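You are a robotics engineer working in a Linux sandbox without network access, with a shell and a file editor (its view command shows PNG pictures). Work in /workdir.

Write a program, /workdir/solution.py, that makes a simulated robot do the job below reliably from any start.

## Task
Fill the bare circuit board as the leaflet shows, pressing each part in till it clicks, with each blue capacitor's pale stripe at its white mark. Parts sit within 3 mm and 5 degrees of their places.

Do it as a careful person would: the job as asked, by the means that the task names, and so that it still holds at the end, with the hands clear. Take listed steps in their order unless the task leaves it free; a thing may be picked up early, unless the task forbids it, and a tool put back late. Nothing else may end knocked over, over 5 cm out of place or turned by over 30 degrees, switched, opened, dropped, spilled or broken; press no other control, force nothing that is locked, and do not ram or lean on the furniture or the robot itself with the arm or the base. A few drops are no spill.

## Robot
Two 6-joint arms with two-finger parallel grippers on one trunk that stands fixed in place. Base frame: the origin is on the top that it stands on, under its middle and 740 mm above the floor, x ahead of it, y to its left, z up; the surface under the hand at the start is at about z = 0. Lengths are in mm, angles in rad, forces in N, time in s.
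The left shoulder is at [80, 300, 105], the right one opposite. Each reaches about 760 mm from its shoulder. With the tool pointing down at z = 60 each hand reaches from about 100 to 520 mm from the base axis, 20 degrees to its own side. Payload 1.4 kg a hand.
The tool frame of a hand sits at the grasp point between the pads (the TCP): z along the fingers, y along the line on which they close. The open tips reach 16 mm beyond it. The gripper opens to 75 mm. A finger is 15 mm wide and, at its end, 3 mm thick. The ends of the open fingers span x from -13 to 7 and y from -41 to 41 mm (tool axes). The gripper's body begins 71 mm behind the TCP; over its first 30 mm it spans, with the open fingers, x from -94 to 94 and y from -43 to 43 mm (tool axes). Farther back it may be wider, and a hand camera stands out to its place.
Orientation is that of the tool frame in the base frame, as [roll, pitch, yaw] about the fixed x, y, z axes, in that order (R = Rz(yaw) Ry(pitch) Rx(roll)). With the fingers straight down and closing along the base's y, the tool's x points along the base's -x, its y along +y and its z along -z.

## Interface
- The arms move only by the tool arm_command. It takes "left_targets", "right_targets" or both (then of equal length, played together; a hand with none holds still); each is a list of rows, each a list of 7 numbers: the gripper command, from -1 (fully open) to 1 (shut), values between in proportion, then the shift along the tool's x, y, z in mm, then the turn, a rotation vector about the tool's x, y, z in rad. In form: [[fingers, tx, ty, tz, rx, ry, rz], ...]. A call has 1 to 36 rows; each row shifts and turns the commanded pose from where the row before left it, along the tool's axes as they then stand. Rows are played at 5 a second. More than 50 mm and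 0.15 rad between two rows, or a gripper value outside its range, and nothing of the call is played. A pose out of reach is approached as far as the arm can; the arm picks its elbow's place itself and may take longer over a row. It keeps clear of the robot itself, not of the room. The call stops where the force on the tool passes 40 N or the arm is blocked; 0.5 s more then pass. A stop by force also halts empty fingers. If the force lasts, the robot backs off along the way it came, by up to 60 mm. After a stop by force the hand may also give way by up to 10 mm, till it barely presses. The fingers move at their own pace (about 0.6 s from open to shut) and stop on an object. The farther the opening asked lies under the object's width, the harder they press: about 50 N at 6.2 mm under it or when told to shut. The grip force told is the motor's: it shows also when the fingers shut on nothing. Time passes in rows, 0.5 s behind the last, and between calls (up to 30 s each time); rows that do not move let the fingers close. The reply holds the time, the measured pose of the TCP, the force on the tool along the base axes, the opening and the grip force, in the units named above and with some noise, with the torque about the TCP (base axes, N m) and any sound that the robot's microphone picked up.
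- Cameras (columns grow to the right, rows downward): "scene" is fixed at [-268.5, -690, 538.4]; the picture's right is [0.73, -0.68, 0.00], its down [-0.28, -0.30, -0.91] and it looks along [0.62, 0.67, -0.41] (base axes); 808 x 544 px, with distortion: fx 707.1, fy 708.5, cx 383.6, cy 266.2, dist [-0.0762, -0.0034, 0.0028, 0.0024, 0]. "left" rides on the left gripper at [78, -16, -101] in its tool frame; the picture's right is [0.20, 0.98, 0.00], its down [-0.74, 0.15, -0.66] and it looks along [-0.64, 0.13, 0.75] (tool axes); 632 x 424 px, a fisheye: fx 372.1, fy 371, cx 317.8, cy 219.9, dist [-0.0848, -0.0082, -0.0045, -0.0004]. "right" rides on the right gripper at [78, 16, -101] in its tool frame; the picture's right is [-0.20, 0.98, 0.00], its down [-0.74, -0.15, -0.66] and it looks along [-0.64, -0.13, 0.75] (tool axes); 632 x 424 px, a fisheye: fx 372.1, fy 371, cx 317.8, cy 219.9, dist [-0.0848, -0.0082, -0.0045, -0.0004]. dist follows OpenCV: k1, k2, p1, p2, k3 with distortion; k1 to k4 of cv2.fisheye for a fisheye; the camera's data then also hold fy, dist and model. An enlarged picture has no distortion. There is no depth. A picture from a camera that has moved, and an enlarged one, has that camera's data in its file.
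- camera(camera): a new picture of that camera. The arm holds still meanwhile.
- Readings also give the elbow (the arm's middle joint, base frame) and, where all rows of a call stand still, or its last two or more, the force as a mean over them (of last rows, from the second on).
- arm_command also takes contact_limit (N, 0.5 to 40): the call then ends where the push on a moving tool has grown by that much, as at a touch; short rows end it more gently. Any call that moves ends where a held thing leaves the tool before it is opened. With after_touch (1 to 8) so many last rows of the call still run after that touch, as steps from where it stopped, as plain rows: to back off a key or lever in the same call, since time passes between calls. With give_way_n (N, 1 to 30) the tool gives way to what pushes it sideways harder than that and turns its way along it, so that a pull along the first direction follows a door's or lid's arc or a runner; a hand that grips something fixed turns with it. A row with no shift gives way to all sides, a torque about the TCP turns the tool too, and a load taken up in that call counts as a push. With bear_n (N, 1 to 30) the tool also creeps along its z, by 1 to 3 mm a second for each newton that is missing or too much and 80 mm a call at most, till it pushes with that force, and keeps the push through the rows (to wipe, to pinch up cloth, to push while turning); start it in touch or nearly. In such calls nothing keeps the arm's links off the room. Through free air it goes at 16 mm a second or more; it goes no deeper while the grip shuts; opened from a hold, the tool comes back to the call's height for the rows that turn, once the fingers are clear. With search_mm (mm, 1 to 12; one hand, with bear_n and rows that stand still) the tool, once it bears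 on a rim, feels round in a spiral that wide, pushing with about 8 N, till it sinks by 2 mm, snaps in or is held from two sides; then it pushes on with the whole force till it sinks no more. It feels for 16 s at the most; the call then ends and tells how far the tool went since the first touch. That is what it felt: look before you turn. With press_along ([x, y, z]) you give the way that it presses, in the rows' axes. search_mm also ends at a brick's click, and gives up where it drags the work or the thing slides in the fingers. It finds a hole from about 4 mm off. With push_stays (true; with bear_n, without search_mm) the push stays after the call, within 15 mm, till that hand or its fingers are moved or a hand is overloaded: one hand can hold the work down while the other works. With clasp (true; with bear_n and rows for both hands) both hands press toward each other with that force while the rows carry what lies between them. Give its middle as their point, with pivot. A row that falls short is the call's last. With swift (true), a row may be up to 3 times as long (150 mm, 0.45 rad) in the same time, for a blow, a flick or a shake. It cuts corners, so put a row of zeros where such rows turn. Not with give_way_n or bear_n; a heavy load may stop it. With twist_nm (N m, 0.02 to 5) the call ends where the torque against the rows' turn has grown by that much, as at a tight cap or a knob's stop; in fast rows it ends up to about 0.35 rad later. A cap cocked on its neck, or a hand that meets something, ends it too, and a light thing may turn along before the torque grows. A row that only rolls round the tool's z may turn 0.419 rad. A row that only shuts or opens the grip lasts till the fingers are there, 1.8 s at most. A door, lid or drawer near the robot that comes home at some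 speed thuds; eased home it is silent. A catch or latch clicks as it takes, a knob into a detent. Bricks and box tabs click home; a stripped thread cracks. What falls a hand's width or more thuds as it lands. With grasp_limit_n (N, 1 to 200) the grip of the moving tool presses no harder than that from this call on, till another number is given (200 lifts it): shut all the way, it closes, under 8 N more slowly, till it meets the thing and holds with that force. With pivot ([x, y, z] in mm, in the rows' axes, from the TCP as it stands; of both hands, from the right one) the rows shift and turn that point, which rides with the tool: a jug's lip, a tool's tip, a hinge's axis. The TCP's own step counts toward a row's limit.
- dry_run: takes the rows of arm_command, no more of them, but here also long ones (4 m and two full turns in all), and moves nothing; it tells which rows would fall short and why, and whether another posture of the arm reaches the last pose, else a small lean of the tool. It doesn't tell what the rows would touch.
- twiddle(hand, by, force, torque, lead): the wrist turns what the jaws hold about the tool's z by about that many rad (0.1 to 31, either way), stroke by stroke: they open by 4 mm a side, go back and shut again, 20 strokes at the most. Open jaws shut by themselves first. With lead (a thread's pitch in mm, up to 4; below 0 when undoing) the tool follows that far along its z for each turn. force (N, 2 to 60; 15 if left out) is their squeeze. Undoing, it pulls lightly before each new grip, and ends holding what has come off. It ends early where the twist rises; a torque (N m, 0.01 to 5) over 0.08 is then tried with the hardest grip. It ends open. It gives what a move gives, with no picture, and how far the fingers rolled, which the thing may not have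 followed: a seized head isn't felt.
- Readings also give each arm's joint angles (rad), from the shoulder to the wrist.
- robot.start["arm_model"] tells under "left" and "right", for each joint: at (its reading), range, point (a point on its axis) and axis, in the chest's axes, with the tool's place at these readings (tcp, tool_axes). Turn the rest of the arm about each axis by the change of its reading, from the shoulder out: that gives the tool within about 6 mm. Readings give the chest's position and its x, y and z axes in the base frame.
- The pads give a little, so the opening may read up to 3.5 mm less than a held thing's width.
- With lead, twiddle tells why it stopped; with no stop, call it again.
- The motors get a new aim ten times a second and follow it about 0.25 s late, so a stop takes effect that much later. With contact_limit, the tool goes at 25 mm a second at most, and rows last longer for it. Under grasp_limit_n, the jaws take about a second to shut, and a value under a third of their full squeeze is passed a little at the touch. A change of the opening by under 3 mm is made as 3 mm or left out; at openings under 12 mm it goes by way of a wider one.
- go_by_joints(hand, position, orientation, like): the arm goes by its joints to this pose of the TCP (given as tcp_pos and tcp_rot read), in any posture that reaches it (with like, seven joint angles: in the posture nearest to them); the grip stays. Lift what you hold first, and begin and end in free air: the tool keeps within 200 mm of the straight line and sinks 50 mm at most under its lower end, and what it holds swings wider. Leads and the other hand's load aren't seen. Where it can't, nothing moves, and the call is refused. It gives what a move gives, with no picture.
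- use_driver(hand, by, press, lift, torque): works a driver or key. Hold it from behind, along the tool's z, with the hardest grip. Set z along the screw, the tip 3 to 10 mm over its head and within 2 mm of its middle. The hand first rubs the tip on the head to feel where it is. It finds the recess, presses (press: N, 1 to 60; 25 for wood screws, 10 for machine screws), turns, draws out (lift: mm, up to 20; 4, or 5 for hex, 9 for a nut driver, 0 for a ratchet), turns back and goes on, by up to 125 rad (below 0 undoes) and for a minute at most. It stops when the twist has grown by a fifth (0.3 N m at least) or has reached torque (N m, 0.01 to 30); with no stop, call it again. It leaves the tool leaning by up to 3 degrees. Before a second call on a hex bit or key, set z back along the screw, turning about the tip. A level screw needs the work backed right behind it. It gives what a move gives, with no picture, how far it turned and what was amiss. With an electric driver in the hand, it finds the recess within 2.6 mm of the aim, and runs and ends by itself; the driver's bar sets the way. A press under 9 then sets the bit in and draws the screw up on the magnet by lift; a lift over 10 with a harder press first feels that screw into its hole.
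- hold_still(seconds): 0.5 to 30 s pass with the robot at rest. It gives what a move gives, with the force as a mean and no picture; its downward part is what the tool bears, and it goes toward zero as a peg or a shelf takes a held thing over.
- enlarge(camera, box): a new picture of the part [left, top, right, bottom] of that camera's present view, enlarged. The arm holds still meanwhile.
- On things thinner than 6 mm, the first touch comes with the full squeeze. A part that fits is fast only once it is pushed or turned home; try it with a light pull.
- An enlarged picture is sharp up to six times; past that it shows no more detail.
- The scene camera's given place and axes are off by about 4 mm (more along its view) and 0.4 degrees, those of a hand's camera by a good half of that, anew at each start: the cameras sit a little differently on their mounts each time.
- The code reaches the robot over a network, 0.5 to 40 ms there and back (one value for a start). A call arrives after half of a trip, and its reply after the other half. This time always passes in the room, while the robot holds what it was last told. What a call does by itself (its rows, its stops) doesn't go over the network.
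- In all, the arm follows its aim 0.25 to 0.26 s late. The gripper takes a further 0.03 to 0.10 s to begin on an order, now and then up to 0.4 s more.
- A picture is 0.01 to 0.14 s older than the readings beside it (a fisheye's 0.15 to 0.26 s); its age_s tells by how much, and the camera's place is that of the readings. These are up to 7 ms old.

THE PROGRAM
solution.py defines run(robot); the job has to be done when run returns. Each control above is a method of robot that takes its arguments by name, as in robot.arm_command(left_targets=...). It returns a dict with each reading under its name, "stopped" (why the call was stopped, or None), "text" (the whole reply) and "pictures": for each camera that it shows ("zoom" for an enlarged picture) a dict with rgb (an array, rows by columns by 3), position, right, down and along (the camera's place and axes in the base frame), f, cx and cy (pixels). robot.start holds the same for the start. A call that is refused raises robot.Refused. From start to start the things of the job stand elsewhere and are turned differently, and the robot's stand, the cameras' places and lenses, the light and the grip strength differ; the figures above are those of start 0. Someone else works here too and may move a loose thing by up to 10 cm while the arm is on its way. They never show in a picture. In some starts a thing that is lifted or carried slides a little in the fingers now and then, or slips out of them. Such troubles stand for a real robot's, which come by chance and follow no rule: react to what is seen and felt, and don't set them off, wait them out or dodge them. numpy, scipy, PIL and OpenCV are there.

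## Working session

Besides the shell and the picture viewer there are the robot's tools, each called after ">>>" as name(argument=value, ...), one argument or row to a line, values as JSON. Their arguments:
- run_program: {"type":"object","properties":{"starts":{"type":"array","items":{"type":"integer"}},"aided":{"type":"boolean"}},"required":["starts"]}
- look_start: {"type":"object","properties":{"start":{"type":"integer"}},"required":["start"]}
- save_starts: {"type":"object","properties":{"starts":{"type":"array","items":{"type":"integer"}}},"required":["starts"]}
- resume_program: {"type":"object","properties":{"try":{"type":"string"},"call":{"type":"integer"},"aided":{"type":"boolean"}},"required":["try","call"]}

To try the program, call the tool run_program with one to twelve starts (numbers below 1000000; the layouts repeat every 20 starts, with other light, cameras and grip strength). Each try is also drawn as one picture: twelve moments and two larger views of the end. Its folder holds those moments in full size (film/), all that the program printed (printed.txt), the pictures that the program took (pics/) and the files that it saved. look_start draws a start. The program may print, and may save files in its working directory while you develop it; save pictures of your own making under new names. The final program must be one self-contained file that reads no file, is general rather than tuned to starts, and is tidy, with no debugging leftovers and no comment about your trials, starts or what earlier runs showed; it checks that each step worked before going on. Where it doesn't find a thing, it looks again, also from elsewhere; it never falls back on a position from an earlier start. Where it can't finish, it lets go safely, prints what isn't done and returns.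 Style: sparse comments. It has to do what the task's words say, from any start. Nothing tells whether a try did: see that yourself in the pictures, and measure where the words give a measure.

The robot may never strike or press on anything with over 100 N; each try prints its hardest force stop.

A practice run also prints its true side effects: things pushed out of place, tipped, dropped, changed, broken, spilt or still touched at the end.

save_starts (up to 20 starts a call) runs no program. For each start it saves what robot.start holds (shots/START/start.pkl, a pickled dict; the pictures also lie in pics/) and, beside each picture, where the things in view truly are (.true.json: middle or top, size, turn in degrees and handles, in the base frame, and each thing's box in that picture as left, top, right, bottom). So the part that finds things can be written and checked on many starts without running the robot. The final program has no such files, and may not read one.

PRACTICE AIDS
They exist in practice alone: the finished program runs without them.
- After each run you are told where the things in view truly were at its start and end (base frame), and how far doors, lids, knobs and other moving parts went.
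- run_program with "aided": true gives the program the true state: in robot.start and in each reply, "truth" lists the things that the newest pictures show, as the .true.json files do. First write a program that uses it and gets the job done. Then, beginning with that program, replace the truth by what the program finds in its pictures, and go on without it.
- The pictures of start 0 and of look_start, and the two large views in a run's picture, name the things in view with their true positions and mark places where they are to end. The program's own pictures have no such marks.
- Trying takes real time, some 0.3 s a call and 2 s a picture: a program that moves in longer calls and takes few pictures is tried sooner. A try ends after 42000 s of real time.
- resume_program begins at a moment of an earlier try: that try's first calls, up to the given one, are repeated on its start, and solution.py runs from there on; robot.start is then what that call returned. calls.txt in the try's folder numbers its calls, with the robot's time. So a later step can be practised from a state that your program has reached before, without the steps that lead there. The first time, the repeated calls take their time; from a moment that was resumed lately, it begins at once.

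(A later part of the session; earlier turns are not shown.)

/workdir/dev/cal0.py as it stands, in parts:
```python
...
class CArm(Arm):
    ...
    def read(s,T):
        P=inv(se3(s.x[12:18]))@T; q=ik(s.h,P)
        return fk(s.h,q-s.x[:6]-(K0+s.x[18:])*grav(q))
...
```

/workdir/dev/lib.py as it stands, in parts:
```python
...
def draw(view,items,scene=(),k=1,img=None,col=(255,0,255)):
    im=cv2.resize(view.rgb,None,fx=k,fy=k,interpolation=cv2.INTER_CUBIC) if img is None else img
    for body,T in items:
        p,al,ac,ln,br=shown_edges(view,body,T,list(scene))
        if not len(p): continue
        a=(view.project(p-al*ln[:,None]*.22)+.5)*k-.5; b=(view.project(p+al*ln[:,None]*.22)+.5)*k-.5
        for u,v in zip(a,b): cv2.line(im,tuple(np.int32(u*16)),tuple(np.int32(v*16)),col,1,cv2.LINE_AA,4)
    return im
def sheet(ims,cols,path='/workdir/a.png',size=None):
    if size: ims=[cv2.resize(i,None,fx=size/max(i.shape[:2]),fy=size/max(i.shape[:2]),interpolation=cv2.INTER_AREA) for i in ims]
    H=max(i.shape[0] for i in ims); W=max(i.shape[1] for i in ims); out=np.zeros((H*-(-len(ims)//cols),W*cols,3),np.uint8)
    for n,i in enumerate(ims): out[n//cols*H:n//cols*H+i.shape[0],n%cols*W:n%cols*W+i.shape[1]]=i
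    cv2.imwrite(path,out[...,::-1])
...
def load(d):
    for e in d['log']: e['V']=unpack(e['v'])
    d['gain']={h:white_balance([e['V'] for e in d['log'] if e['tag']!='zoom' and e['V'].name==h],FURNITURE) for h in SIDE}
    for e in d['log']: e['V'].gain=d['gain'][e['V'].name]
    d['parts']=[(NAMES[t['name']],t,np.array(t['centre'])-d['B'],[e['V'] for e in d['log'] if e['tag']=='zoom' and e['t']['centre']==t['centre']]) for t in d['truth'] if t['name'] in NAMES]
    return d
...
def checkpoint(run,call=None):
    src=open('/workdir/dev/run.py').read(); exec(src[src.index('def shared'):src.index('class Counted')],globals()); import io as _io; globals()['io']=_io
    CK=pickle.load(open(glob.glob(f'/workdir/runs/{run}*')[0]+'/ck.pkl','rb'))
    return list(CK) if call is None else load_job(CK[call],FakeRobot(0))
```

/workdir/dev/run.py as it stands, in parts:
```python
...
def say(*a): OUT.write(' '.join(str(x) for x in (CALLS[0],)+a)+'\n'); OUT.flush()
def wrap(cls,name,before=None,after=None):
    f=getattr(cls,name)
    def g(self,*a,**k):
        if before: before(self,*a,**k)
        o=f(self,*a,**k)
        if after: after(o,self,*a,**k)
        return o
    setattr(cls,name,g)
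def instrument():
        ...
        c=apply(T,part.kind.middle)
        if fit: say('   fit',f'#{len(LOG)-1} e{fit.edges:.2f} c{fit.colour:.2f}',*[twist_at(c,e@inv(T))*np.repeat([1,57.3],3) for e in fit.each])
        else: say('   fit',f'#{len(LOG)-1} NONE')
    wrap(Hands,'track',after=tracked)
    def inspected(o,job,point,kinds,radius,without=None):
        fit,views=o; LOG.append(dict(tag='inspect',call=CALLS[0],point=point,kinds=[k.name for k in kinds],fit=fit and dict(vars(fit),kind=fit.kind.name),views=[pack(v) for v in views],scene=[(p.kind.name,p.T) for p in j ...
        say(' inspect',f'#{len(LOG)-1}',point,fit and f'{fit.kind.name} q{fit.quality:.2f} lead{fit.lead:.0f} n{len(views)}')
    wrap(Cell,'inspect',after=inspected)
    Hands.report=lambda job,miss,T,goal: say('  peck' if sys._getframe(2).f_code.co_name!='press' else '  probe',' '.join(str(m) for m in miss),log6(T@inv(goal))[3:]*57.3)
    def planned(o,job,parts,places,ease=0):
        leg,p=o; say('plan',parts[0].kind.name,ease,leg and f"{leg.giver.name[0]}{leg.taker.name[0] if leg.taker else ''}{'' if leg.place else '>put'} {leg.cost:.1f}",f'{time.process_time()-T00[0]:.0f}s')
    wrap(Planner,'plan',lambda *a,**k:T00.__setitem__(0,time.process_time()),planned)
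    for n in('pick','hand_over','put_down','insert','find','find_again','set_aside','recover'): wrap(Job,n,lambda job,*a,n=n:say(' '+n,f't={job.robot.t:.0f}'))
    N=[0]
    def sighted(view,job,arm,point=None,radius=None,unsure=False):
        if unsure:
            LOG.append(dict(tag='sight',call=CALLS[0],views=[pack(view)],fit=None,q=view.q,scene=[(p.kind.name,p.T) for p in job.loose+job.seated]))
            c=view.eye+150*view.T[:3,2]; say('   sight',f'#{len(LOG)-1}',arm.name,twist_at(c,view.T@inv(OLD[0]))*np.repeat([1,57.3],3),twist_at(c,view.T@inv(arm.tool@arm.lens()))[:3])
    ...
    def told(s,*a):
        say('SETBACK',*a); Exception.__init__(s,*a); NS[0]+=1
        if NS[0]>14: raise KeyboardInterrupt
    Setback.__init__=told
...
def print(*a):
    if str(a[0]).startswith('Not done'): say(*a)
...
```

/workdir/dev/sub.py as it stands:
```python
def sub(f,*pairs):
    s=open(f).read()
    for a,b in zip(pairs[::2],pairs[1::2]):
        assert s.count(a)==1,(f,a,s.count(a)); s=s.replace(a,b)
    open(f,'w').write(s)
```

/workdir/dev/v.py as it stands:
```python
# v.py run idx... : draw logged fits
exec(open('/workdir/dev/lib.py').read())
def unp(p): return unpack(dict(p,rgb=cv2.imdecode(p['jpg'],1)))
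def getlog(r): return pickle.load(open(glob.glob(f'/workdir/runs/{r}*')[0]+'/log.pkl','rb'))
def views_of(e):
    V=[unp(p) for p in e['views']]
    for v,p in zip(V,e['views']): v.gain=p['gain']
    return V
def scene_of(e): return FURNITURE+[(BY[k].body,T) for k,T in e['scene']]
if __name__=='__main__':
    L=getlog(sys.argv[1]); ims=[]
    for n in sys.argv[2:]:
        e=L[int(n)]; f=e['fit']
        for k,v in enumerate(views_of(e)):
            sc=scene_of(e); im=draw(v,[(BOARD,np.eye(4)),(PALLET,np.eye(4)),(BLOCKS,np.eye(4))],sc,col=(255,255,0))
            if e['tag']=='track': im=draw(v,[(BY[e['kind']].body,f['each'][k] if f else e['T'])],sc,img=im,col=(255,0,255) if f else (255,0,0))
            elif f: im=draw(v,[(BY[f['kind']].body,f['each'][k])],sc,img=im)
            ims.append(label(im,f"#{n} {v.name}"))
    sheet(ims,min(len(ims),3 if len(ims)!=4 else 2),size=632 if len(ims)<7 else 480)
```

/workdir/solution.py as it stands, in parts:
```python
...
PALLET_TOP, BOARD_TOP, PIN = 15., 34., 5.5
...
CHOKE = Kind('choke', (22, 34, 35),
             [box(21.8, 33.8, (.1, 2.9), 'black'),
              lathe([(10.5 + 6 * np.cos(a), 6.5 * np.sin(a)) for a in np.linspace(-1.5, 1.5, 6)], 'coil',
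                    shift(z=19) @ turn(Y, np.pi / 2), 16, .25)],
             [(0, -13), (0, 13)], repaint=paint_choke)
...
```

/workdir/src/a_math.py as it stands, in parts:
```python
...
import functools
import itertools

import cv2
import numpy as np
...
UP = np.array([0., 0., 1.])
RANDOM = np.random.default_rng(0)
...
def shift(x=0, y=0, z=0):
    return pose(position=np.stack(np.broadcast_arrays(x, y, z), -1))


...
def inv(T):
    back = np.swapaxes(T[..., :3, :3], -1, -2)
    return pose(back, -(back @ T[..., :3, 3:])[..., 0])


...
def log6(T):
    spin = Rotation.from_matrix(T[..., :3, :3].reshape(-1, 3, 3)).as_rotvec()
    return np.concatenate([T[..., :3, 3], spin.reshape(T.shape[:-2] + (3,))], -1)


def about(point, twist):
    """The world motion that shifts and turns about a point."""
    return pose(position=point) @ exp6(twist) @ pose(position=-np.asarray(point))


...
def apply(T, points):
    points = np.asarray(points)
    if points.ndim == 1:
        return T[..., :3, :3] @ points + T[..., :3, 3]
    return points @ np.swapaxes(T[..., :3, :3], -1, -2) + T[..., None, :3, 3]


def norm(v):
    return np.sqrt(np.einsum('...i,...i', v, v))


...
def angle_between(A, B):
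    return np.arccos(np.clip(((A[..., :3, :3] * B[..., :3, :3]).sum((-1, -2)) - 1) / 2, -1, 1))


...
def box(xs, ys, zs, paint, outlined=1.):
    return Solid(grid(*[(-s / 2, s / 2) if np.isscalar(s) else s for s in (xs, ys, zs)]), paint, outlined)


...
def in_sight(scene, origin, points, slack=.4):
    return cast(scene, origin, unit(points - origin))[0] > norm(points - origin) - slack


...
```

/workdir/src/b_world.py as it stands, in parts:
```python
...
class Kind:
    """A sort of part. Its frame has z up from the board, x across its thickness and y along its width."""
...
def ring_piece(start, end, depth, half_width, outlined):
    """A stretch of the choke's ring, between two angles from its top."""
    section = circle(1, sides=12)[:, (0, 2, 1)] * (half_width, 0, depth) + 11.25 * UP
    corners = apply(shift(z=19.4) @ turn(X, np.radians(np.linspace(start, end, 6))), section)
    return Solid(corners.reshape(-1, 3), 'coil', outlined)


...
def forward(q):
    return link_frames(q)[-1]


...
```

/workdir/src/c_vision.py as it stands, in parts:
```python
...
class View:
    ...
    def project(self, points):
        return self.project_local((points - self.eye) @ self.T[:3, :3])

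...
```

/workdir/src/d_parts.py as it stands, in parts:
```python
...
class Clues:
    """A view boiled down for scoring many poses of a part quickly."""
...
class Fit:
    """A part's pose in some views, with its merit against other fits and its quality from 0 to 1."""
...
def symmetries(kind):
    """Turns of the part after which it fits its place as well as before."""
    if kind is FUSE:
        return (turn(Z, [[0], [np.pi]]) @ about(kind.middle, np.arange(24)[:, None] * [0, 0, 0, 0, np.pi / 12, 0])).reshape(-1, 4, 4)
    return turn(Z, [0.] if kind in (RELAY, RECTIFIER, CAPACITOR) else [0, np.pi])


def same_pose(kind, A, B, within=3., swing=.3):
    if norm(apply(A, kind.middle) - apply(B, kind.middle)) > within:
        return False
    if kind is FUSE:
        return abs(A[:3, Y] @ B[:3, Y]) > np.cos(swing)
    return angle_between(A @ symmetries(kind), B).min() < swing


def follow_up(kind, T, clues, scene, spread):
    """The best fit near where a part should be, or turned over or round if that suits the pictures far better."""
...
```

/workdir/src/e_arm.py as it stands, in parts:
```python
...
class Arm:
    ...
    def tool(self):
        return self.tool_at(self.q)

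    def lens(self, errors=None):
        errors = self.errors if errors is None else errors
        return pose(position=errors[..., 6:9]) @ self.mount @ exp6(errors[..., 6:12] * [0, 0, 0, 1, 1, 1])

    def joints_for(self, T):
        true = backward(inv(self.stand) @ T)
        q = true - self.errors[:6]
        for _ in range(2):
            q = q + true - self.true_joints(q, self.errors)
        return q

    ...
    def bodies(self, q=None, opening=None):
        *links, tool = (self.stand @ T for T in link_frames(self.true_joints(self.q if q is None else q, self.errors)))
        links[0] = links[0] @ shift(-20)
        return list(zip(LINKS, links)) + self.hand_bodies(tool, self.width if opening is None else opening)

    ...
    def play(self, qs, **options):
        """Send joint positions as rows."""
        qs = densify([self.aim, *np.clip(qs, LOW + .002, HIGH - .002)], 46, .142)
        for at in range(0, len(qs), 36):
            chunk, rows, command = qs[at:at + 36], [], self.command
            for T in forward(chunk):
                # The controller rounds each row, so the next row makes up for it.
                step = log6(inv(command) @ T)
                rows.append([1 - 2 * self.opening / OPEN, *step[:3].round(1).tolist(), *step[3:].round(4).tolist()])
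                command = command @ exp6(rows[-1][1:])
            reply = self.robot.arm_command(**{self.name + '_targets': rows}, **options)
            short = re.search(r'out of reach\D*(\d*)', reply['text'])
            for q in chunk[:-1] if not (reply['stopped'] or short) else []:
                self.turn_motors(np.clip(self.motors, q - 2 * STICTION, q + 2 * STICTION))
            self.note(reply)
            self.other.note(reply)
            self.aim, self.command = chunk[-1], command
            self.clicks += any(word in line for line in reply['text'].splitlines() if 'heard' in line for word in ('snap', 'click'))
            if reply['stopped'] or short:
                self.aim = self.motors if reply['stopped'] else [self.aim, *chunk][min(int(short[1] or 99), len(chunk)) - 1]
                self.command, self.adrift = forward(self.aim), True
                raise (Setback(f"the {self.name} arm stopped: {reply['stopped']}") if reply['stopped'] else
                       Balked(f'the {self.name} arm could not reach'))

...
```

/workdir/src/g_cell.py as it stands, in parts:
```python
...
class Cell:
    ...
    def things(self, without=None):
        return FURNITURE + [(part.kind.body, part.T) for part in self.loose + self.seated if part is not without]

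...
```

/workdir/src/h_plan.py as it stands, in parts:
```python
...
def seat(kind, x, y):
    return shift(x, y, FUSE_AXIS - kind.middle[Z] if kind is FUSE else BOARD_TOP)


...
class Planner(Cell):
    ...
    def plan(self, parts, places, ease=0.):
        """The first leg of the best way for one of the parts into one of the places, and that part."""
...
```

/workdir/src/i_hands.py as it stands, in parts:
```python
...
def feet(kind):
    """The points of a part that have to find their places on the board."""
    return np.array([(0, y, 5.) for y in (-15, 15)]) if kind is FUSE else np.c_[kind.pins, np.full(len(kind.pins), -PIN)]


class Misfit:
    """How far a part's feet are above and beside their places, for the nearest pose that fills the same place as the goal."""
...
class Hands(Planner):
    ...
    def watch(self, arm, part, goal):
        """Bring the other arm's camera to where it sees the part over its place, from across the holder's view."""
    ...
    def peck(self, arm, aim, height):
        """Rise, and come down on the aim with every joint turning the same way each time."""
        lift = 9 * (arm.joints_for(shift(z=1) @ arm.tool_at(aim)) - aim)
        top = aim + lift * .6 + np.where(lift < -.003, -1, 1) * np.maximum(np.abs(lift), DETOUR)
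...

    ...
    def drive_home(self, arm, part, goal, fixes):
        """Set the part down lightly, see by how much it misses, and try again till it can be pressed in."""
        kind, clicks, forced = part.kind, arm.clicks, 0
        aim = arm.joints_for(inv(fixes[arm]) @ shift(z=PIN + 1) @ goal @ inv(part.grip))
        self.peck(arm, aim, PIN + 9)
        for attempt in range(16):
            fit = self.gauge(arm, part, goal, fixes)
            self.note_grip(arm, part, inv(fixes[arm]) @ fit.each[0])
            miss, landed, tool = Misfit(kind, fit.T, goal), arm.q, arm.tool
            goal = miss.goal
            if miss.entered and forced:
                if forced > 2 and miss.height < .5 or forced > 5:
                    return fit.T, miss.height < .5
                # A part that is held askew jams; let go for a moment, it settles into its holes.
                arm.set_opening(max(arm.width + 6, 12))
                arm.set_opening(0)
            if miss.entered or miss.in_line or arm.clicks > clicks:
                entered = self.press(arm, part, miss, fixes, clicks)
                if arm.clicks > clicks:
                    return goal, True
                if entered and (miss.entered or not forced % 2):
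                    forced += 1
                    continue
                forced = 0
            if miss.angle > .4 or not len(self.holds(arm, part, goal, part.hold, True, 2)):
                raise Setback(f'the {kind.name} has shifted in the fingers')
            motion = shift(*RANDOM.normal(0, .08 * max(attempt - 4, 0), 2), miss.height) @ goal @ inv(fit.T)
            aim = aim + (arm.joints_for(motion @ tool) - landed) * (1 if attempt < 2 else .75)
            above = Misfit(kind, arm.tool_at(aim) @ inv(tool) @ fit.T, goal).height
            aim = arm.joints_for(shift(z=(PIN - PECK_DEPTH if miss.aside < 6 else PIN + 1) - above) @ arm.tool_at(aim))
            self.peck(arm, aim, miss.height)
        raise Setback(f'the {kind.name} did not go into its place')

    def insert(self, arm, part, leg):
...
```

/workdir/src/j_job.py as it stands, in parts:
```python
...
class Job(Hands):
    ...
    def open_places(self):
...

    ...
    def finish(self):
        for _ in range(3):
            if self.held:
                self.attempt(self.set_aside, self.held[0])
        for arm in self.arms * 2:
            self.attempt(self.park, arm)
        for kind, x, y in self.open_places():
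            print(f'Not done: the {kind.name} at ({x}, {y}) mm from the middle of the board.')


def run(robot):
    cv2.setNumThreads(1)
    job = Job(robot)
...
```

```bash
cd /workdir && cat > /tmp/e2.py <<'EOF'
exec(open('dev/sub.py').read())
sub('src/a_math.py',"import itertools\n","import itertools\nimport re\n")
sub('src/e_arm.py',"""            self.aim, self.command = chunk[-1], command
""","""            passed, self.aim, self.command = [self.aim, *chunk], chunk[-1], command
""",
"""                self.aim = self.motors if reply['stopped'] else [self.aim, *chunk][min(int(short[1] or 99), len(chunk)) - 1]
                self.command, self.adrift = forward(self.aim), True
""","""                row = 0 if reply['stopped'] else min(int(short[1] or 0), len(chunk))
                way = np.linspace(*passed[row - 1:row + 1], 20) if row else [self.motors]
                self.aim = min(way, key=lambda q: norm(q - self.motors))
                self.command, self.adrift = forward(self.aim), True
""")
sub('src/i_hands.py',"kind, clicks, forced = part.kind, arm.clicks, 0\n","kind, clicks, pecks, forced = part.kind, arm.clicks, 0, 0\n",
"        for attempt in range(16):\n","        while pecks < 12:\n",
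"if miss.entered or miss.in_line or arm.clicks > clicks:","if miss.entered or miss.in_line and not forced or arm.clicks > clicks:",
"""                if entered and (miss.entered or not forced % 2):
                    forced += 1
                    continue
                forced = 0
""","""                if entered:
                    forced += 1
                    continue
""",
"max(attempt - 4, 0)","max(pecks - 4, 0)","(1 if attempt < 2 else .75)","(1 if pecks < 2 else .75)",
"""            self.peck(arm, aim, miss.height)
""","""            self.peck(arm, aim, miss.height)
            pecks, forced = pecks + 1, 0
""")
sub('src/j_job.py',"        for kind, x, y in self.open_places():\n            print","        for kind, x, y in self.open_places() + [part.place for part in self.seated if not part.fast]:\n            print")
sub('dev/run.py',"""    Hands.report=lambda job,miss,T,goal: say('  peck' if sys._getframe(2).f_code.co_name!='press' else '  probe',' '.join(str(m) for m in miss),log6(T@inv(goal))[3:]*57.3)
""","""    def gauged(fit,job,arm,part,goal,fixes):
        m=Misfit(part.kind,fit.T,goal); miss=apply(fit.T,feet(part.kind))-apply(m.goal,feet(part.kind))
        say('  peck' if sys._getframe(2).f_code.co_name!='press' else '  probe',' '.join(str(x) for x in miss),log6(fit.T@inv(m.goal))[3:]*57.3,'IN'*int(m.entered),len(fixes))
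    wrap(Hands,'gauge',after=gauged)
""","if NS[0]>14","if NS[0]>24")
EOF
python /tmp/e2.py; cat > dev/watchtest.py <<'EOF'
__name__='x'; exec(open('/workdir/dev/v.py').read())
import re
for r in ('026_start47','026_start25','026_start46'):
    cks=checkpoint(r); lines=open(f'/workdir/runs/{r}/trace.txt').read().split('\n')
    calls=[int(l.split()[0]) for l in lines if ' insert ' in l][:14]; M=pickle.load(open(f'/workdir/runs/{r}/moves.pkl','rb'))
    for c in calls:
        job=checkpoint(r,c)
        for a in job.arms: a.trail=[]
        arm=[a for a in job.arms if a.load][0]; part=arm.load
        places=[p for p in job.open_places() if p[0] is part.kind]
        leg,_=job.plan([part],places,.7)
        if not leg or leg.taker or not leg.place: continue
        arm.q=arm.aim=arm.joints_for(shift(z=PIN+10)@leg.goal@inv(part.grip)); w=arm.other; w.q=w.aim=w.home
        def travel(goal,scene,path=None): w.q=goal
        w.travel=travel; t=time.process_time(); ok=job.watch(arm,part,leg.goal); centre=apply(leg.goal,part.kind.middle/2)+6*UP
        out=''
        for a in (arm,w):
            d=(a.tool@a.lens())[:3,3]-centre; out+=f' az{np.degrees(np.arctan2(d[1],d[0])):.0f} el{np.degrees(np.arcsin(d[2]/norm(d))):.0f} r{norm(d):.0f}'
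        pts=apply(shift(z=PIN)@leg.goal,part.kind.points)
        print(c,part.kind.name[:6],arm.name[0],ok,out,f'vis {in_sight(job.things()+arm.bodies(),(w.tool@w.lens())[:3,3],pts).mean():.2f}',f'{time.process_time()-t:.1f}s')
EOF
python dev/watchtest.py
```

```text
216 fuse r True  az-103 el57 r148 az173 el16 r216 vis 0.86 2.7s
269 red he l True  az99 el45 r147 az-166 el17 r263 vis 0.98 1.3s
327 white  r True  az-99 el45 r148 az167 el30 r209 vis 0.85 1.4s
393 film c l True  az99 el45 r152 az-154 el21 r233 vis 0.92 1.5s
511 film c r True  az-105 el56 r154 az144 el23 r241 vis 0.86 1.5s
559 relay r True  az171 el31 r145 az90 el19 r286 vis 0.77 1.4s
650 resist r True  az-98 el31 r145 az161 el14 r217 vis 0.68 1.7s
714 resist r True  az-102 el57 r158 az160 el16 r233 vis 0.94 1.5s
771 rectif l True  az-171 el47 r153 az-82 el15 r258 vis 0.76 1.4s
204 fuse r True  az-99 el44 r149 az175 el14 r197 vis 0.86 1.7s
252 red he r True  az161 el70 r158 az60 el16 r204 vis 1.00 1.4s
302 white  r True  az-104 el57 r153 az164 el17 r246 vis 0.86 1.7s
351 film c r True  az-104 el55 r158 az165 el14 r243 vis 0.91 1.9s
399 film c l True  az98 el31 r152 az-159 el24 r231 vis 0.88 1.5s
472 relay r True  az-102 el56 r158 az123 el26 r229 vis 0.91 1.7s
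529 resist r True  az-114 el70 r161 az168 el19 r250 vis 0.86 3.2s
578 resist r True  az-110 el68 r160 az150 el17 r299 vis 0.83 1.5s
661 rectif r True  az-98 el59 r166 az159 el22 r224 vis 0.97 2.7s
711 choke l True  az96 el28 r152 az-93 el54 r246 vis 0.90 1.5s
723 choke l True  az97 el28 r153 az-106 el53 r219 vis 0.84 1.6s
767 choke l True  az98 el30 r151 az-96 el47 r245 vis 0.87 1.5s
851 choke r True  az-100 el53 r159 az110 el40 r242 vis 0.83 2.1s
946 choke r True  az-98 el47 r159 az110 el40 r291 vis 0.88 1.7s
199 fuse r True  az-99 el56 r149 az160 el15 r264 vis 0.87 1.2s
```

```bash
cd /workdir && cat > dev/choketest.py <<'EOF'
__name__='x'; exec(open('/workdir/dev/v.py').read())
L=getlog('026_start25'); goal=seat(CHOKE,-4,-64)
def make(w,c): return Kind('choke',(22,34,35),[box(21.8,33.8,(.1,2.9),'black'),ring_piece(32,140,5.8,7,w),ring_piece(-140,-32,5.8,7,w),ring_piece(-32,32,4.4,4.4,c),ring_piece(140,220,4.4,4.4,0)],[(0,-13),(0,13)])
K=[make(.45,.6),make(.2,.4)]
for n,e in enumerate(L):
    if e['tag']=='track' and e['kind']=='choke' and len(e['views'])==2 and norm(e['T'][:2,3]-(-4,-64))<9 and e['T'][2,3]<45 and e['fit']:
        V=views_of(e); sc=scene_of(e); clues=[Clues(v,sc,apply(e['T'],CHOKE.middle)) for v in V]; out=f'{n} {e["call"]}'
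        def show(T):
            g=min((goal@S for S in symmetries(CHOKE)),key=lambda g:angle_between(g,T)); return f'{(T[:3,3]-g[:3,3]).round(1)}{(log6(T@inv(g))[3:]*57.3).round(1)}'.replace('  ',' ')
        out+=' old'+show(e['fit']['T'])
        for k in K:
            f=follow_up(k,e['T'],clues,sc,e['spread']); out+=f' | e{f.edges:.2f}'+show(f.T)
        print(out,flush=True)
EOF
python dev/choketest.py
```

```text
109 719 old[ 1.4 -0.3 6.4][-3.7 0.6 -0.1] | e0.41[1.2 2.4 7. ][0.8 1. 0.6] | e0.41[1.3 0.3 6.4][-0.9 0.4 0.3]
113 732 old[0.2 0.1 2.9][-0.2 -0. -0. ] | e0.41[0.2 2.4 2.8][ 4.5 -0.  1.2] | e0.43[0.4 2.3 1.7][ 4.6 -0.3 0.6]
114 736 old[ 1.1 2.4 -1.7][0.3 0. 0.2] | e0.48[-0.1 2.7 -2.3][0.2 1.7 0.7] | e0.49[ 0.5 2.8 -2.3][0.4 0.4 0.2]
115 740 old[ 2.4 -0.1 6.1][-2.1 1.3 0.5] | e0.39[ 2.4 -0.  5.9][ 0.2 -1.3 0.7] | e0.45[ 2.2 -0.4 6.5][-2.8 -0.9 0.2]
116 743 old[-1. -3.7 4.9][-1.1 -0.4 -0.2] | e0.43[-0.9 -1.6 5.9][ 2.6 -2. -0.5] | e0.40[-1.3 -2.9 6. ][-2.8 -1.3 0.3]
117 746 old[0.4 0.4 5.2][ 3. -2.9 -0.6] | e0.40[0.2 1. 6.1][-0.7 -1.9 -0.6] | e0.42[0.2 1.1 6.2][-0.5 -2.1 -0.6]
118 749 old[0.8 0.8 5.5][-0.3 -0.3 0. ] | e0.47[0.8 1.1 5.3][0.8 0.2 0.1] | e0.50[0.8 0.7 5.5][-0.4 0. -0.1]
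119 752 old[-0.5 -0.4 0.5][2.5 1.7 0.5] | e0.51[-0.5 1.9 1. ][5.6 1.8 0.7] | e0.55[-0.5 1.9 1. ][5.6 1.6 0.7]
120 756 old[ 1.  1.9 -1.3][1.4 1.1 1.4] | e0.51[ 0.5 2.3 -1.3][2.6 1.2 0.6] | e0.51[0.2 0.8 0.2][-0.7 1.2 0.1]
121 760 old[ 0.2 -1.4 1.2][-2.1 -0.5 -0.4] | e0.53[-1.1 2.6 0.1][2.7 2.7 0.4] | e0.49[-0.4 -1.1 0.5][-2.9 0.9 -0.1]
122 763 old[ 0.5 -0.2 5.7][-2.4 -1. -0.6] | e0.49[0.6 0.4 5.5][-0.5 -0.4 -0.3] | e0.51[0.5 0.3 5.5][-0.8 -0.5 -0.3]
126 776 old[ 0.2 -0.7 0.9][-6.9 -1.2 -0.5] | e0.46[-0.5 2.3 0.4][ 3.7 -0.4 -0.1] | e0.42[-0.3 2.3 1.5][ 6.9 -0.2 -0.6]
138 859 old[-1.3 4.1 8. ][2.1 0. 0.5] | e0.42[-1.3 4.  7.6][ 1.2 -0.1 0.5] | e0.44[-1.3 4.  7.4][0.3 0.1 0.6]
139 862 old[-0. -0.1 2.6][1.3 0.1 0.3] | e0.41[-0. -0.2 2.3][ 0.5 -0.1 0.3] | e0.47[-0.1 -0.3 0.9][-4.1 0.2 0.7]
140 866 old[-0.2 -1.  0.6][-5.4 0.5 0.5] | e0.41[-0.2 1.  1.3][ 5.5 0. -0.2] | e0.44[-0.2 -0.4 0.4][-3.  0.1 0.5]
141 870 old[ 0.3 -0.4 0.7][-5.7 -0.1 -0.3] | e0.44[-0.1 -0.6 1. ][-5.9 0.7 1. ] | e0.46[-0.1 -1.4 1.2][-8.7 0.6 0.9]
142 873 old[-0.1 -0.3 2.1][-1.8 0.3 0.5] | e0.41[0.1 2.8 0.7][7.7 0.5 1.1] | e0.41[-0.1 -0.4 2.1][-1.8 0.4 0.6]
143 877 old[-0.2 -0.3 0.4][-2.1 0.2 0.7] | e0.44[-0.2 -0.2 0.3][-1.8 0.2 0.6] | e0.50[-0.2 -0.3 0.4][-2.1 0.2 0.7]
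144 886 old[-0.3 -0.4 2.2][-0.7 0.2 -0.1] | e0.42[-0.4 0.4 0.6][-1.6 0.6 -0.1] | e0.41[-0.3 -0.5 2.2][-0.6 0.1 -0.1]
145 890 old[-0.2 -0.3 0.8][-0.7 0.1 0.3] | e0.37[-0.3 -0.5 0.7][-0.5 0.2 0.3] | e0.45[-0.3 -0.3 0.7][-0.8 0.2 0.3]
146 899 old[0.2 0.5 5.9][-0.3 0.1 0.3] | e0.46[0.2 2.7 6.8][11.6 0.6 0. ] | e0.48[0.2 0.5 5.9][-0.3 0.  0.4]
147 903 old[0.3 0.5 5.9][-0.2 -0.3 0.2] | e0.44[0.3 2.2 7. ][10.3 0.1 0.5] | e0.47[0.3 0.6 7.6][ 5.8 -0.2 0. ]
148 907 old[-0.1 -0.5 2.4][-0.2 -0.1 -0. ] | e0.40[-0.1 -0.5 2.4][0. 0.2 0. ] | e0.45[-0.1 -0.5 2.4][-0.3 0.  0. ]
149 911 old[-0.2 -0.4 0.9][-0.3 0.1 0.2] | e0.39[-0.3 1.9 1.8][11.6 0.7 -0.4] | e0.45[-0.2 -0.4 0.9][-0.4 0.  0.2]
150 920 old[-0.3 -1.2 10.1][-0.  0.1 -0.3] | e0.41[-0.5 -0.6 9.5][ 1.1 0.6 -0.3] | e0.47[-0.4 -0.7 9.7][ 1.2 0.3 -0.3]
151 923 old[-0.2 -0.4 1.6][-0.6 0.  0.3] | e0.44[-0.3 1.7 2.5][10.8 0.9 -0.1] | e0.44[-0.2 -0.5 1.6][-0.6 0.1 0.3]
152 927 old[-0.2 -0.3 0.9][-0.4 -0.2 0.6] | e0.39[-0.2 -0.3 0.9][-0.1 0.  0.6] | e0.45[-0.2 -0.4 0.9][-0.4 -0.1 0.6]
153 936 old[-0.1 -1.9 9.7][-1. -0.2 0.1] | e0.44[-0.1 -1.5 9.4][-0.7 0.1 0.1] | e0.46[-0.1 -1.7 9.6][-0.9 -0.2 0.1]
154 939 old[-0.2 -1.8 3.9][ 0.6 -0.2 -0.6] | e0.45[-0.2 1.8 2.6][11.6 0.7 -0.5] | e0.43[-0.2 -1.8 3.9][ 0.7 -0.1 -0.6]
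155 942 old[-0.2 -1.8 0.8][-0.5 0.7 0.7] | e0.42[-0.4 2.1 2.3][11.8 1.3 0.4] | e0.46[-0.3 1.8 2.4][11.  1.2 0.1]
159 955 old[-0.9 4.1 8.8][8.3 1.1 1.6] | e0.47[-0.9 2.6 8.8][2.7 0.5 1.3] | e0.50[-0.9 2.7 8.7][2.9 0.5 1.3]
160 958 old[-0.4 -0.5 3.2][-1.9 0.2 -0.6] | e0.32[-0.3 -0.3 3. ][-0.8 -0.9 -0.7] | e0.42[-0.3 2.9 0.4][ 5.3 0.9 -0. ]
161 962 old[-0.4 -0.9 2. ][-2.7 -0.2 -0.6] | e0.49[-0.3 0.1 0.4][-2. -0.4 0. ] | e0.53[-0.3 -0.1 0.5][-2.8 -0.2 -0. ]
```

```bash
cd /workdir && cat > dev/chokeview.py <<'EOF'
__name__='x'; exec(open('/workdir/dev/v.py').read())
L=getlog('026_start25'); ims=[]
for n in map(int,sys.argv[1:]):
    e=L[n]; V=views_of(e); sc=scene_of(e); clues=[Clues(v,sc,apply(e['T'],CHOKE.middle)) for v in V]
    f=follow_up(CHOKE,e['T'],clues,sc,e['spread'])
    for k,v in enumerate(V):
        c=v.project(apply(e['fit']['each'][k],CHOKE.middle*.7)).astype(int); h=170
        def crop(im): return im[max(2*c[1]-2*h,0):2*c[1]+2*h,max(2*c[0]-2*h,0):2*c[0]+2*h]
        raw=cv2.resize(v.rgb,None,fx=2,fy=2,interpolation=cv2.INTER_CUBIC); raw=np.uint8(255*(raw/255)**.7)
        ims+=[crop(raw),crop(draw(v,[(CHOKE.body,e['fit']['each'][k])],sc,2,raw.copy(),(0,255,255))),crop(draw(v,[(CHOKE.body,f.each[k])],sc,2,raw.copy()))]
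sheet(ims,3,size=560)
EOF
python dev/chokeview.py 146
```

```text
(no output)
```

View /workdir/a.png

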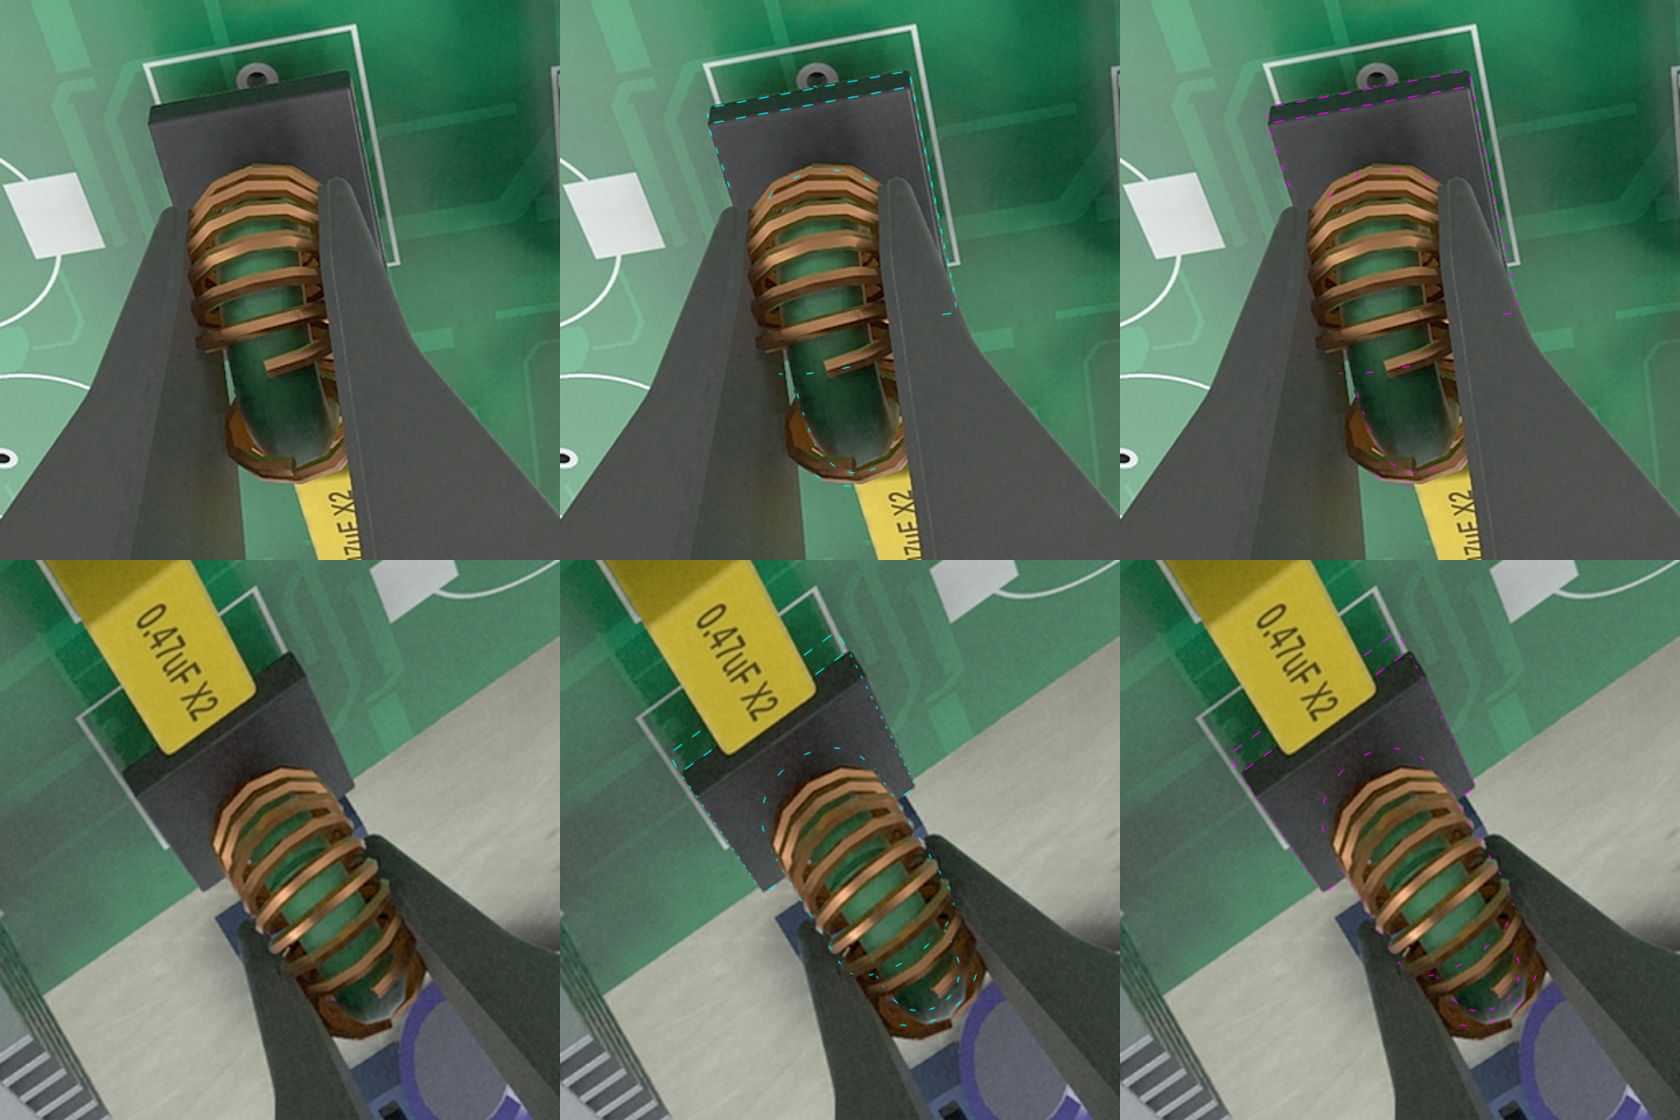

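```bash
cd /workdir && sed -n '/^class Clues/,/^def polish/p' src/d_parts.py; sed -n '/^def match_edges/,/^def edge_pull/p' src/c_vision.py; cat > dev/chokeland.py <<'EOF'
__name__='x'; exec(open('/workdir/dev/v.py').read())
L=getlog('026_start25'); goal=seat(CHOKE,-4,-64)
def show(T):
    g=min((goal@S for S in symmetries(CHOKE)),key=lambda g:angle_between(g,T)); return f'{(T[:3,3]-g[:3,3]).round(1)}{(log6(T@inv(g))[3:]*57.3).round(1)}'.replace('  ',' ')
for n in map(int,sys.argv[1:]):
    e=L[n]; V=views_of(e); sc=scene_of(e); clues=[Clues(v,sc,apply(e['T'],CHOKE.middle)) for v in V]
    T0=e['fit']['T']; fits=[]; t=time.process_time()
    for k in range(80):
        S=about(apply(T0,CHOKE.middle*.2),RANDOM.normal(0,1,6)*(.2,1.5,1.2,.1,.01,.01))@T0
        fits.append(Fit(CHOKE,S,clues,sc,False,0,(S,e['spread']/9)))
    print(n,(time.process_time()-t)/80); fits.sort(key=lambda f:-f.merit); seen=[]
    for f in fits:
        if not any(same_pose(CHOKE,f.T,g.T,.5,.03) for g in seen) and len(seen)<6:
            seen.append(f); print(f'  m{f.merit:.0f} e{f.edges:.2f} c{f.colour:.2f}',show(f.T),sum(same_pose(CHOKE,f.T,g.T,.5,.03) for g in fits))
EOF
python dev/chokeland.py 146 149 113
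```

```text
class Clues:
    """A view boiled down for scoring many poses of a part quickly."""

    def __init__(self, view, scene, point):
        self.view, scale = view, view.scale(point)
        self.step = max(scale / 2.2, 1.)
        odds, depth, known = paint_odds(view, scene, self.step)
        self.depth = ndimage.minimum_filter(depth, 2)
        tone = np.log(sample(view.blurred(.55 * self.step), pixel_grid(view, self.step).reshape(*depth.shape, 2)) + 40)
        du, dv = np.gradient(tone, axis=(0, 1))
        tensor = np.stack([(dv * dv).sum(-1), -2 * (du * dv).sum(-1), (du * du).sum(-1)], -1)
        tensor /= tensor[..., :1] + tensor[..., 2:] + .05 ** 2
        odds['print'] = 5 * (blur(tensor[..., 0] + tensor[..., 2], 1.5) - .45)
        colours = np.stack([np.where(known, odds[p], np.minimum(odds[p], .2)) if p in odds else 0 * depth for p in PAINTS], -1)
        self.levels = [(blur(colours, sigma).reshape(-1, len(PAINTS)), blur(tensor, sigma).reshape(-1, 3) * gain)
                       for sigma, gain in ((2.4, 2.), (.9, 1.2))]

    def cells(self, local):
        pixels = (self.view.project_local(local) + .5) / self.step
        u, v = (np.clip(pixels[..., k], 0, self.depth.shape[k] - 1).astype(np.int32) for k in (0, 1))
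        cells = u * self.depth.shape[1] + v
        inside = (np.abs(pixels[..., 0] - u) < 1) & (np.abs(pixels[..., 1] - v) < 1)
        return cells, inside & (norm(local) < self.depth.ravel()[cells] + 3), pixels

    def colour(self, kind, poses, level=1, thin=1):
        """The area of the part's picture that has the right paint less that which has not, and the whole area."""
        points, normals, area, paints = kind.body.skin
        seen = (inv(self.view.T) @ poses).astype(np.float32)
        local = apply(seen, np.float32(points[::thin]))
        facing = -np.einsum('nmi,nmi->nm', unit(local), np.float32(normals[::thin]) @ np.swapaxes(seen[:, :3, :3], 1, 2))
        cells, shown, _ = self.cells(local)
        weight = np.maximum(facing, 0) * shown * (area * thin) * (paints[::thin] != 'other')
        return (weight * self.levels[level][0][cells, [PAINTS.index(p) for p in paints[::thin]]]).sum(1), weight.sum(1)

    def score(self, kind, poses, level):
        thin = 1 + len(kind.body.edges) // 350
        edges = np.float32(kind.body.edges[::thin])
        seen = (inv(self.view.T) @ poses).astype(np.float32)
        eye = inv(seen)[:, :3, 3]
        a, b = (eye @ edges[:, k:k + 3].T - (edges[:, k:k + 3] * edges[:, :3]).sum(1) for k in (6, 9))
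        which, edge = np.nonzero((a * b < 0) | (edges[:, 13] > 0) & (a > 0) & (b > 0))
        local = np.einsum('nij,nj->ni', seen[which, :3, :3], edges[edge, :3]) + seen[which, :3, 3]
        cells, shown, pixels = self.cells(local)
        along = np.einsum('nij,nj->ni', seen[which, :3, :3], edges[edge, 3:6])
        run = (self.view.project_local(local + along) + .5) / self.step - pixels
        (u, v), tensor = unit(run).T, self.levels[level][1][cells]
        response = np.minimum(tensor[:, 0] * u * u + tensor[:, 1] * u * v + tensor[:, 2] * v * v, 1) - .35
        lines = np.bincount(which, response * shown * edges[edge, 12] * norm(run) / 2.2 * thin, len(poses))
        return self.colour(kind, poses, level, 2)[0] + 2.5 * lines

    def slide(self, kind, T, reach):
        """The pose, shifted across the view to where it suits this picture best."""
        ray = unit(apply(T, kind.middle) - self.view.eye)
        right = unit(np.cross(self.view.T[:3, Y], ray))
        steps = grid(*[np.linspace(-reach, reach, 9)] * 2)
        poses = pose(position=steps @ [right, np.cross(ray, right)]) @ T
        return poses[np.argmax(self.score(kind, poses, 1) - 20 * (norm(steps) / reach) ** 2)]


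def evolve(kind, clues, poses, stages):
    """Let each pose try random small changes and keep the better; fewer poses go on from stage to stage."""
    centred, back = poses @ pose(position=kind.middle), pose(position=-kind.middle)
    for keep, level, rounds, tries, reach, swing in stages:
        def score(candidates):
            return sum(clue.score(kind, candidates @ back, level) for clue in clues)

        scores = score(centred)
        order = np.argsort(-scores)[:keep]
        centred, scores, rows = centred[order], scores[order], np.arange(len(order))
        for _ in range(rounds):
            sizes = RANDOM.choice([.15, .5, 1.], (len(rows), tries, 2))
            changed = centred[:, None] @ exp6(RANDOM.normal(0, 1, (len(rows), tries, 6)) * np.repeat(sizes * (reach, swing), 3, -1))
            new = score(changed.reshape(-1, 4, 4)).reshape(-1, tries)
            best = new.argmax(1)
            better = new[rows, best] > scores
            centred[better], scores[better] = changed[rows, best][better], new[rows, best][better]
    return centred[np.argsort(-scores)] @ back


def polish(kind, T, views, scene, each, prior):
def match_edges(view, points, along, across, lengths, bright, reach):
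    """How far across each edge sample the picture's own edge lies, and how clear it is (0 to 1)."""
    centre = view.project(points)
    side, run = view.project(points + across) - centre, view.project(points + along) - centre
    step = np.maximum(reach / 8, .5 / norm(side))
    taps = np.arange(-11, 12)
    spread = unit(run) * (lengths * norm(side))[:, None]
    pixels = (centre[:, None, None] + (side * step[:, None])[:, None, None] * taps[:, None]
              + spread[:, None, None] * np.array([-.33, 0, .33])[:, None, None])
    profile = sample(view.blurred(.8 * np.median(step * norm(side))), pixels).mean(1)
    change = profile[:, 4:] + profile[:, 3:-1] - profile[:, 1:-3] - profile[:, :-4]
    strength = np.where(bright[:, None] == 0, norm(change), np.maximum(change.sum(-1) * np.sign(bright)[:, None], 0) / 1.7)
    inner = strength[:, 1:-1]
    contrast = inner / (profile[:, 3:-3].mean(-1) + 40)
    clear = contrast ** 2 / (contrast ** 2 + .1 ** 2) * ((inner > strength[:, :-2]) & (inner >= strength[:, 2:]))
    offsets = taps[3:-3] * step[:, None]
    best = (clear * contrast ** .25 * np.exp(-(offsets / np.maximum(reach, 4 * step)[:, None]) ** 2)).argmax(1)
    rows = np.arange(len(best))
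    before, at, after = (strength[rows, best + k] for k in range(3))
    finer = np.clip((before - after) / np.minimum(2 * (before - 2 * at + after), -1e-6), -.5, .5)
    smear = np.sign(bright) * np.hypot(bright, np.hypot(1 / norm(side), 1.2 * step)) - bright
    return offsets[rows, best] + finer * step + smear, clear[rows, best], 1 / norm(side)


def edge_pull(view, edges, centre, reach):
146 0.030558535750000004
  m114 e0.50 c0.40 [0.3 0.5 7.6][ 5.6 -0.3 0.1] 2
  m109 e0.49 c0.37 [ 0.3 -0.8 6.8][ 5.5 -0.1 0.1] 1
  m103 e0.45 c0.40 [0.2 0.5 6.8][ 2.9 -0.2 0.4] 4
  m100 e0.46 c0.37 [0.1 0.2 4.7][-4.9 0.4 0.8] 4
  m100 e0.45 c0.38 [0.2 0.5 5.9][-0.3 -0.1 0.4] 4
  m99 e0.46 c0.37 [0.2 0.4 5.2][-2.6 0.3 0.5] 5
149 0.028575467625000007
  m105 e0.49 c0.37 [-0.3 -0.5 0.3][-2.4 0.2 0.2] 6
  m96 e0.46 c0.38 [-0.2 -0.6 -0.4][-5.1 0.2 0.2] 3
  m90 e0.42 c0.38 [-0.3 -1.3 0.3][-3.4 0.5 0.2] 4
  m89 e0.41 c0.37 [-0.3 -1.3 0.2][-0.1 0.5 0. ] 1
  m87 e0.40 c0.38 [-0.2 -0.4 1.4][1.1 0.3 0.1] 4
  m87 e0.40 c0.38 [-0.3 -0.3 0.9][0.3 0.4 0.2] 3
113 0.027237443112499992
  m84 e0.48 c0.29 [0.1 0.7 3.3][ 1.1 -0.  0.2] 4
  m84 e0.47 c0.31 [0.2 1.8 2.6][4.4 0.1 0.8] 2
  m80 e0.47 c0.29 [-0.  1.8 3.9][ 0.8 -0.  0.3] 4
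  m78 e0.47 c0.28 [-0.1 1.3 4.3][-1.2 0.6 0. ] 4
  m78 e0.45 c0.30 [ 0.1 -0.2 3.4][-2.8 -0.3 -0.2] 2
  m75 e0.43 c0.31 [-0.4 2.6 0.3][2.5 2. 0.5] 1
```

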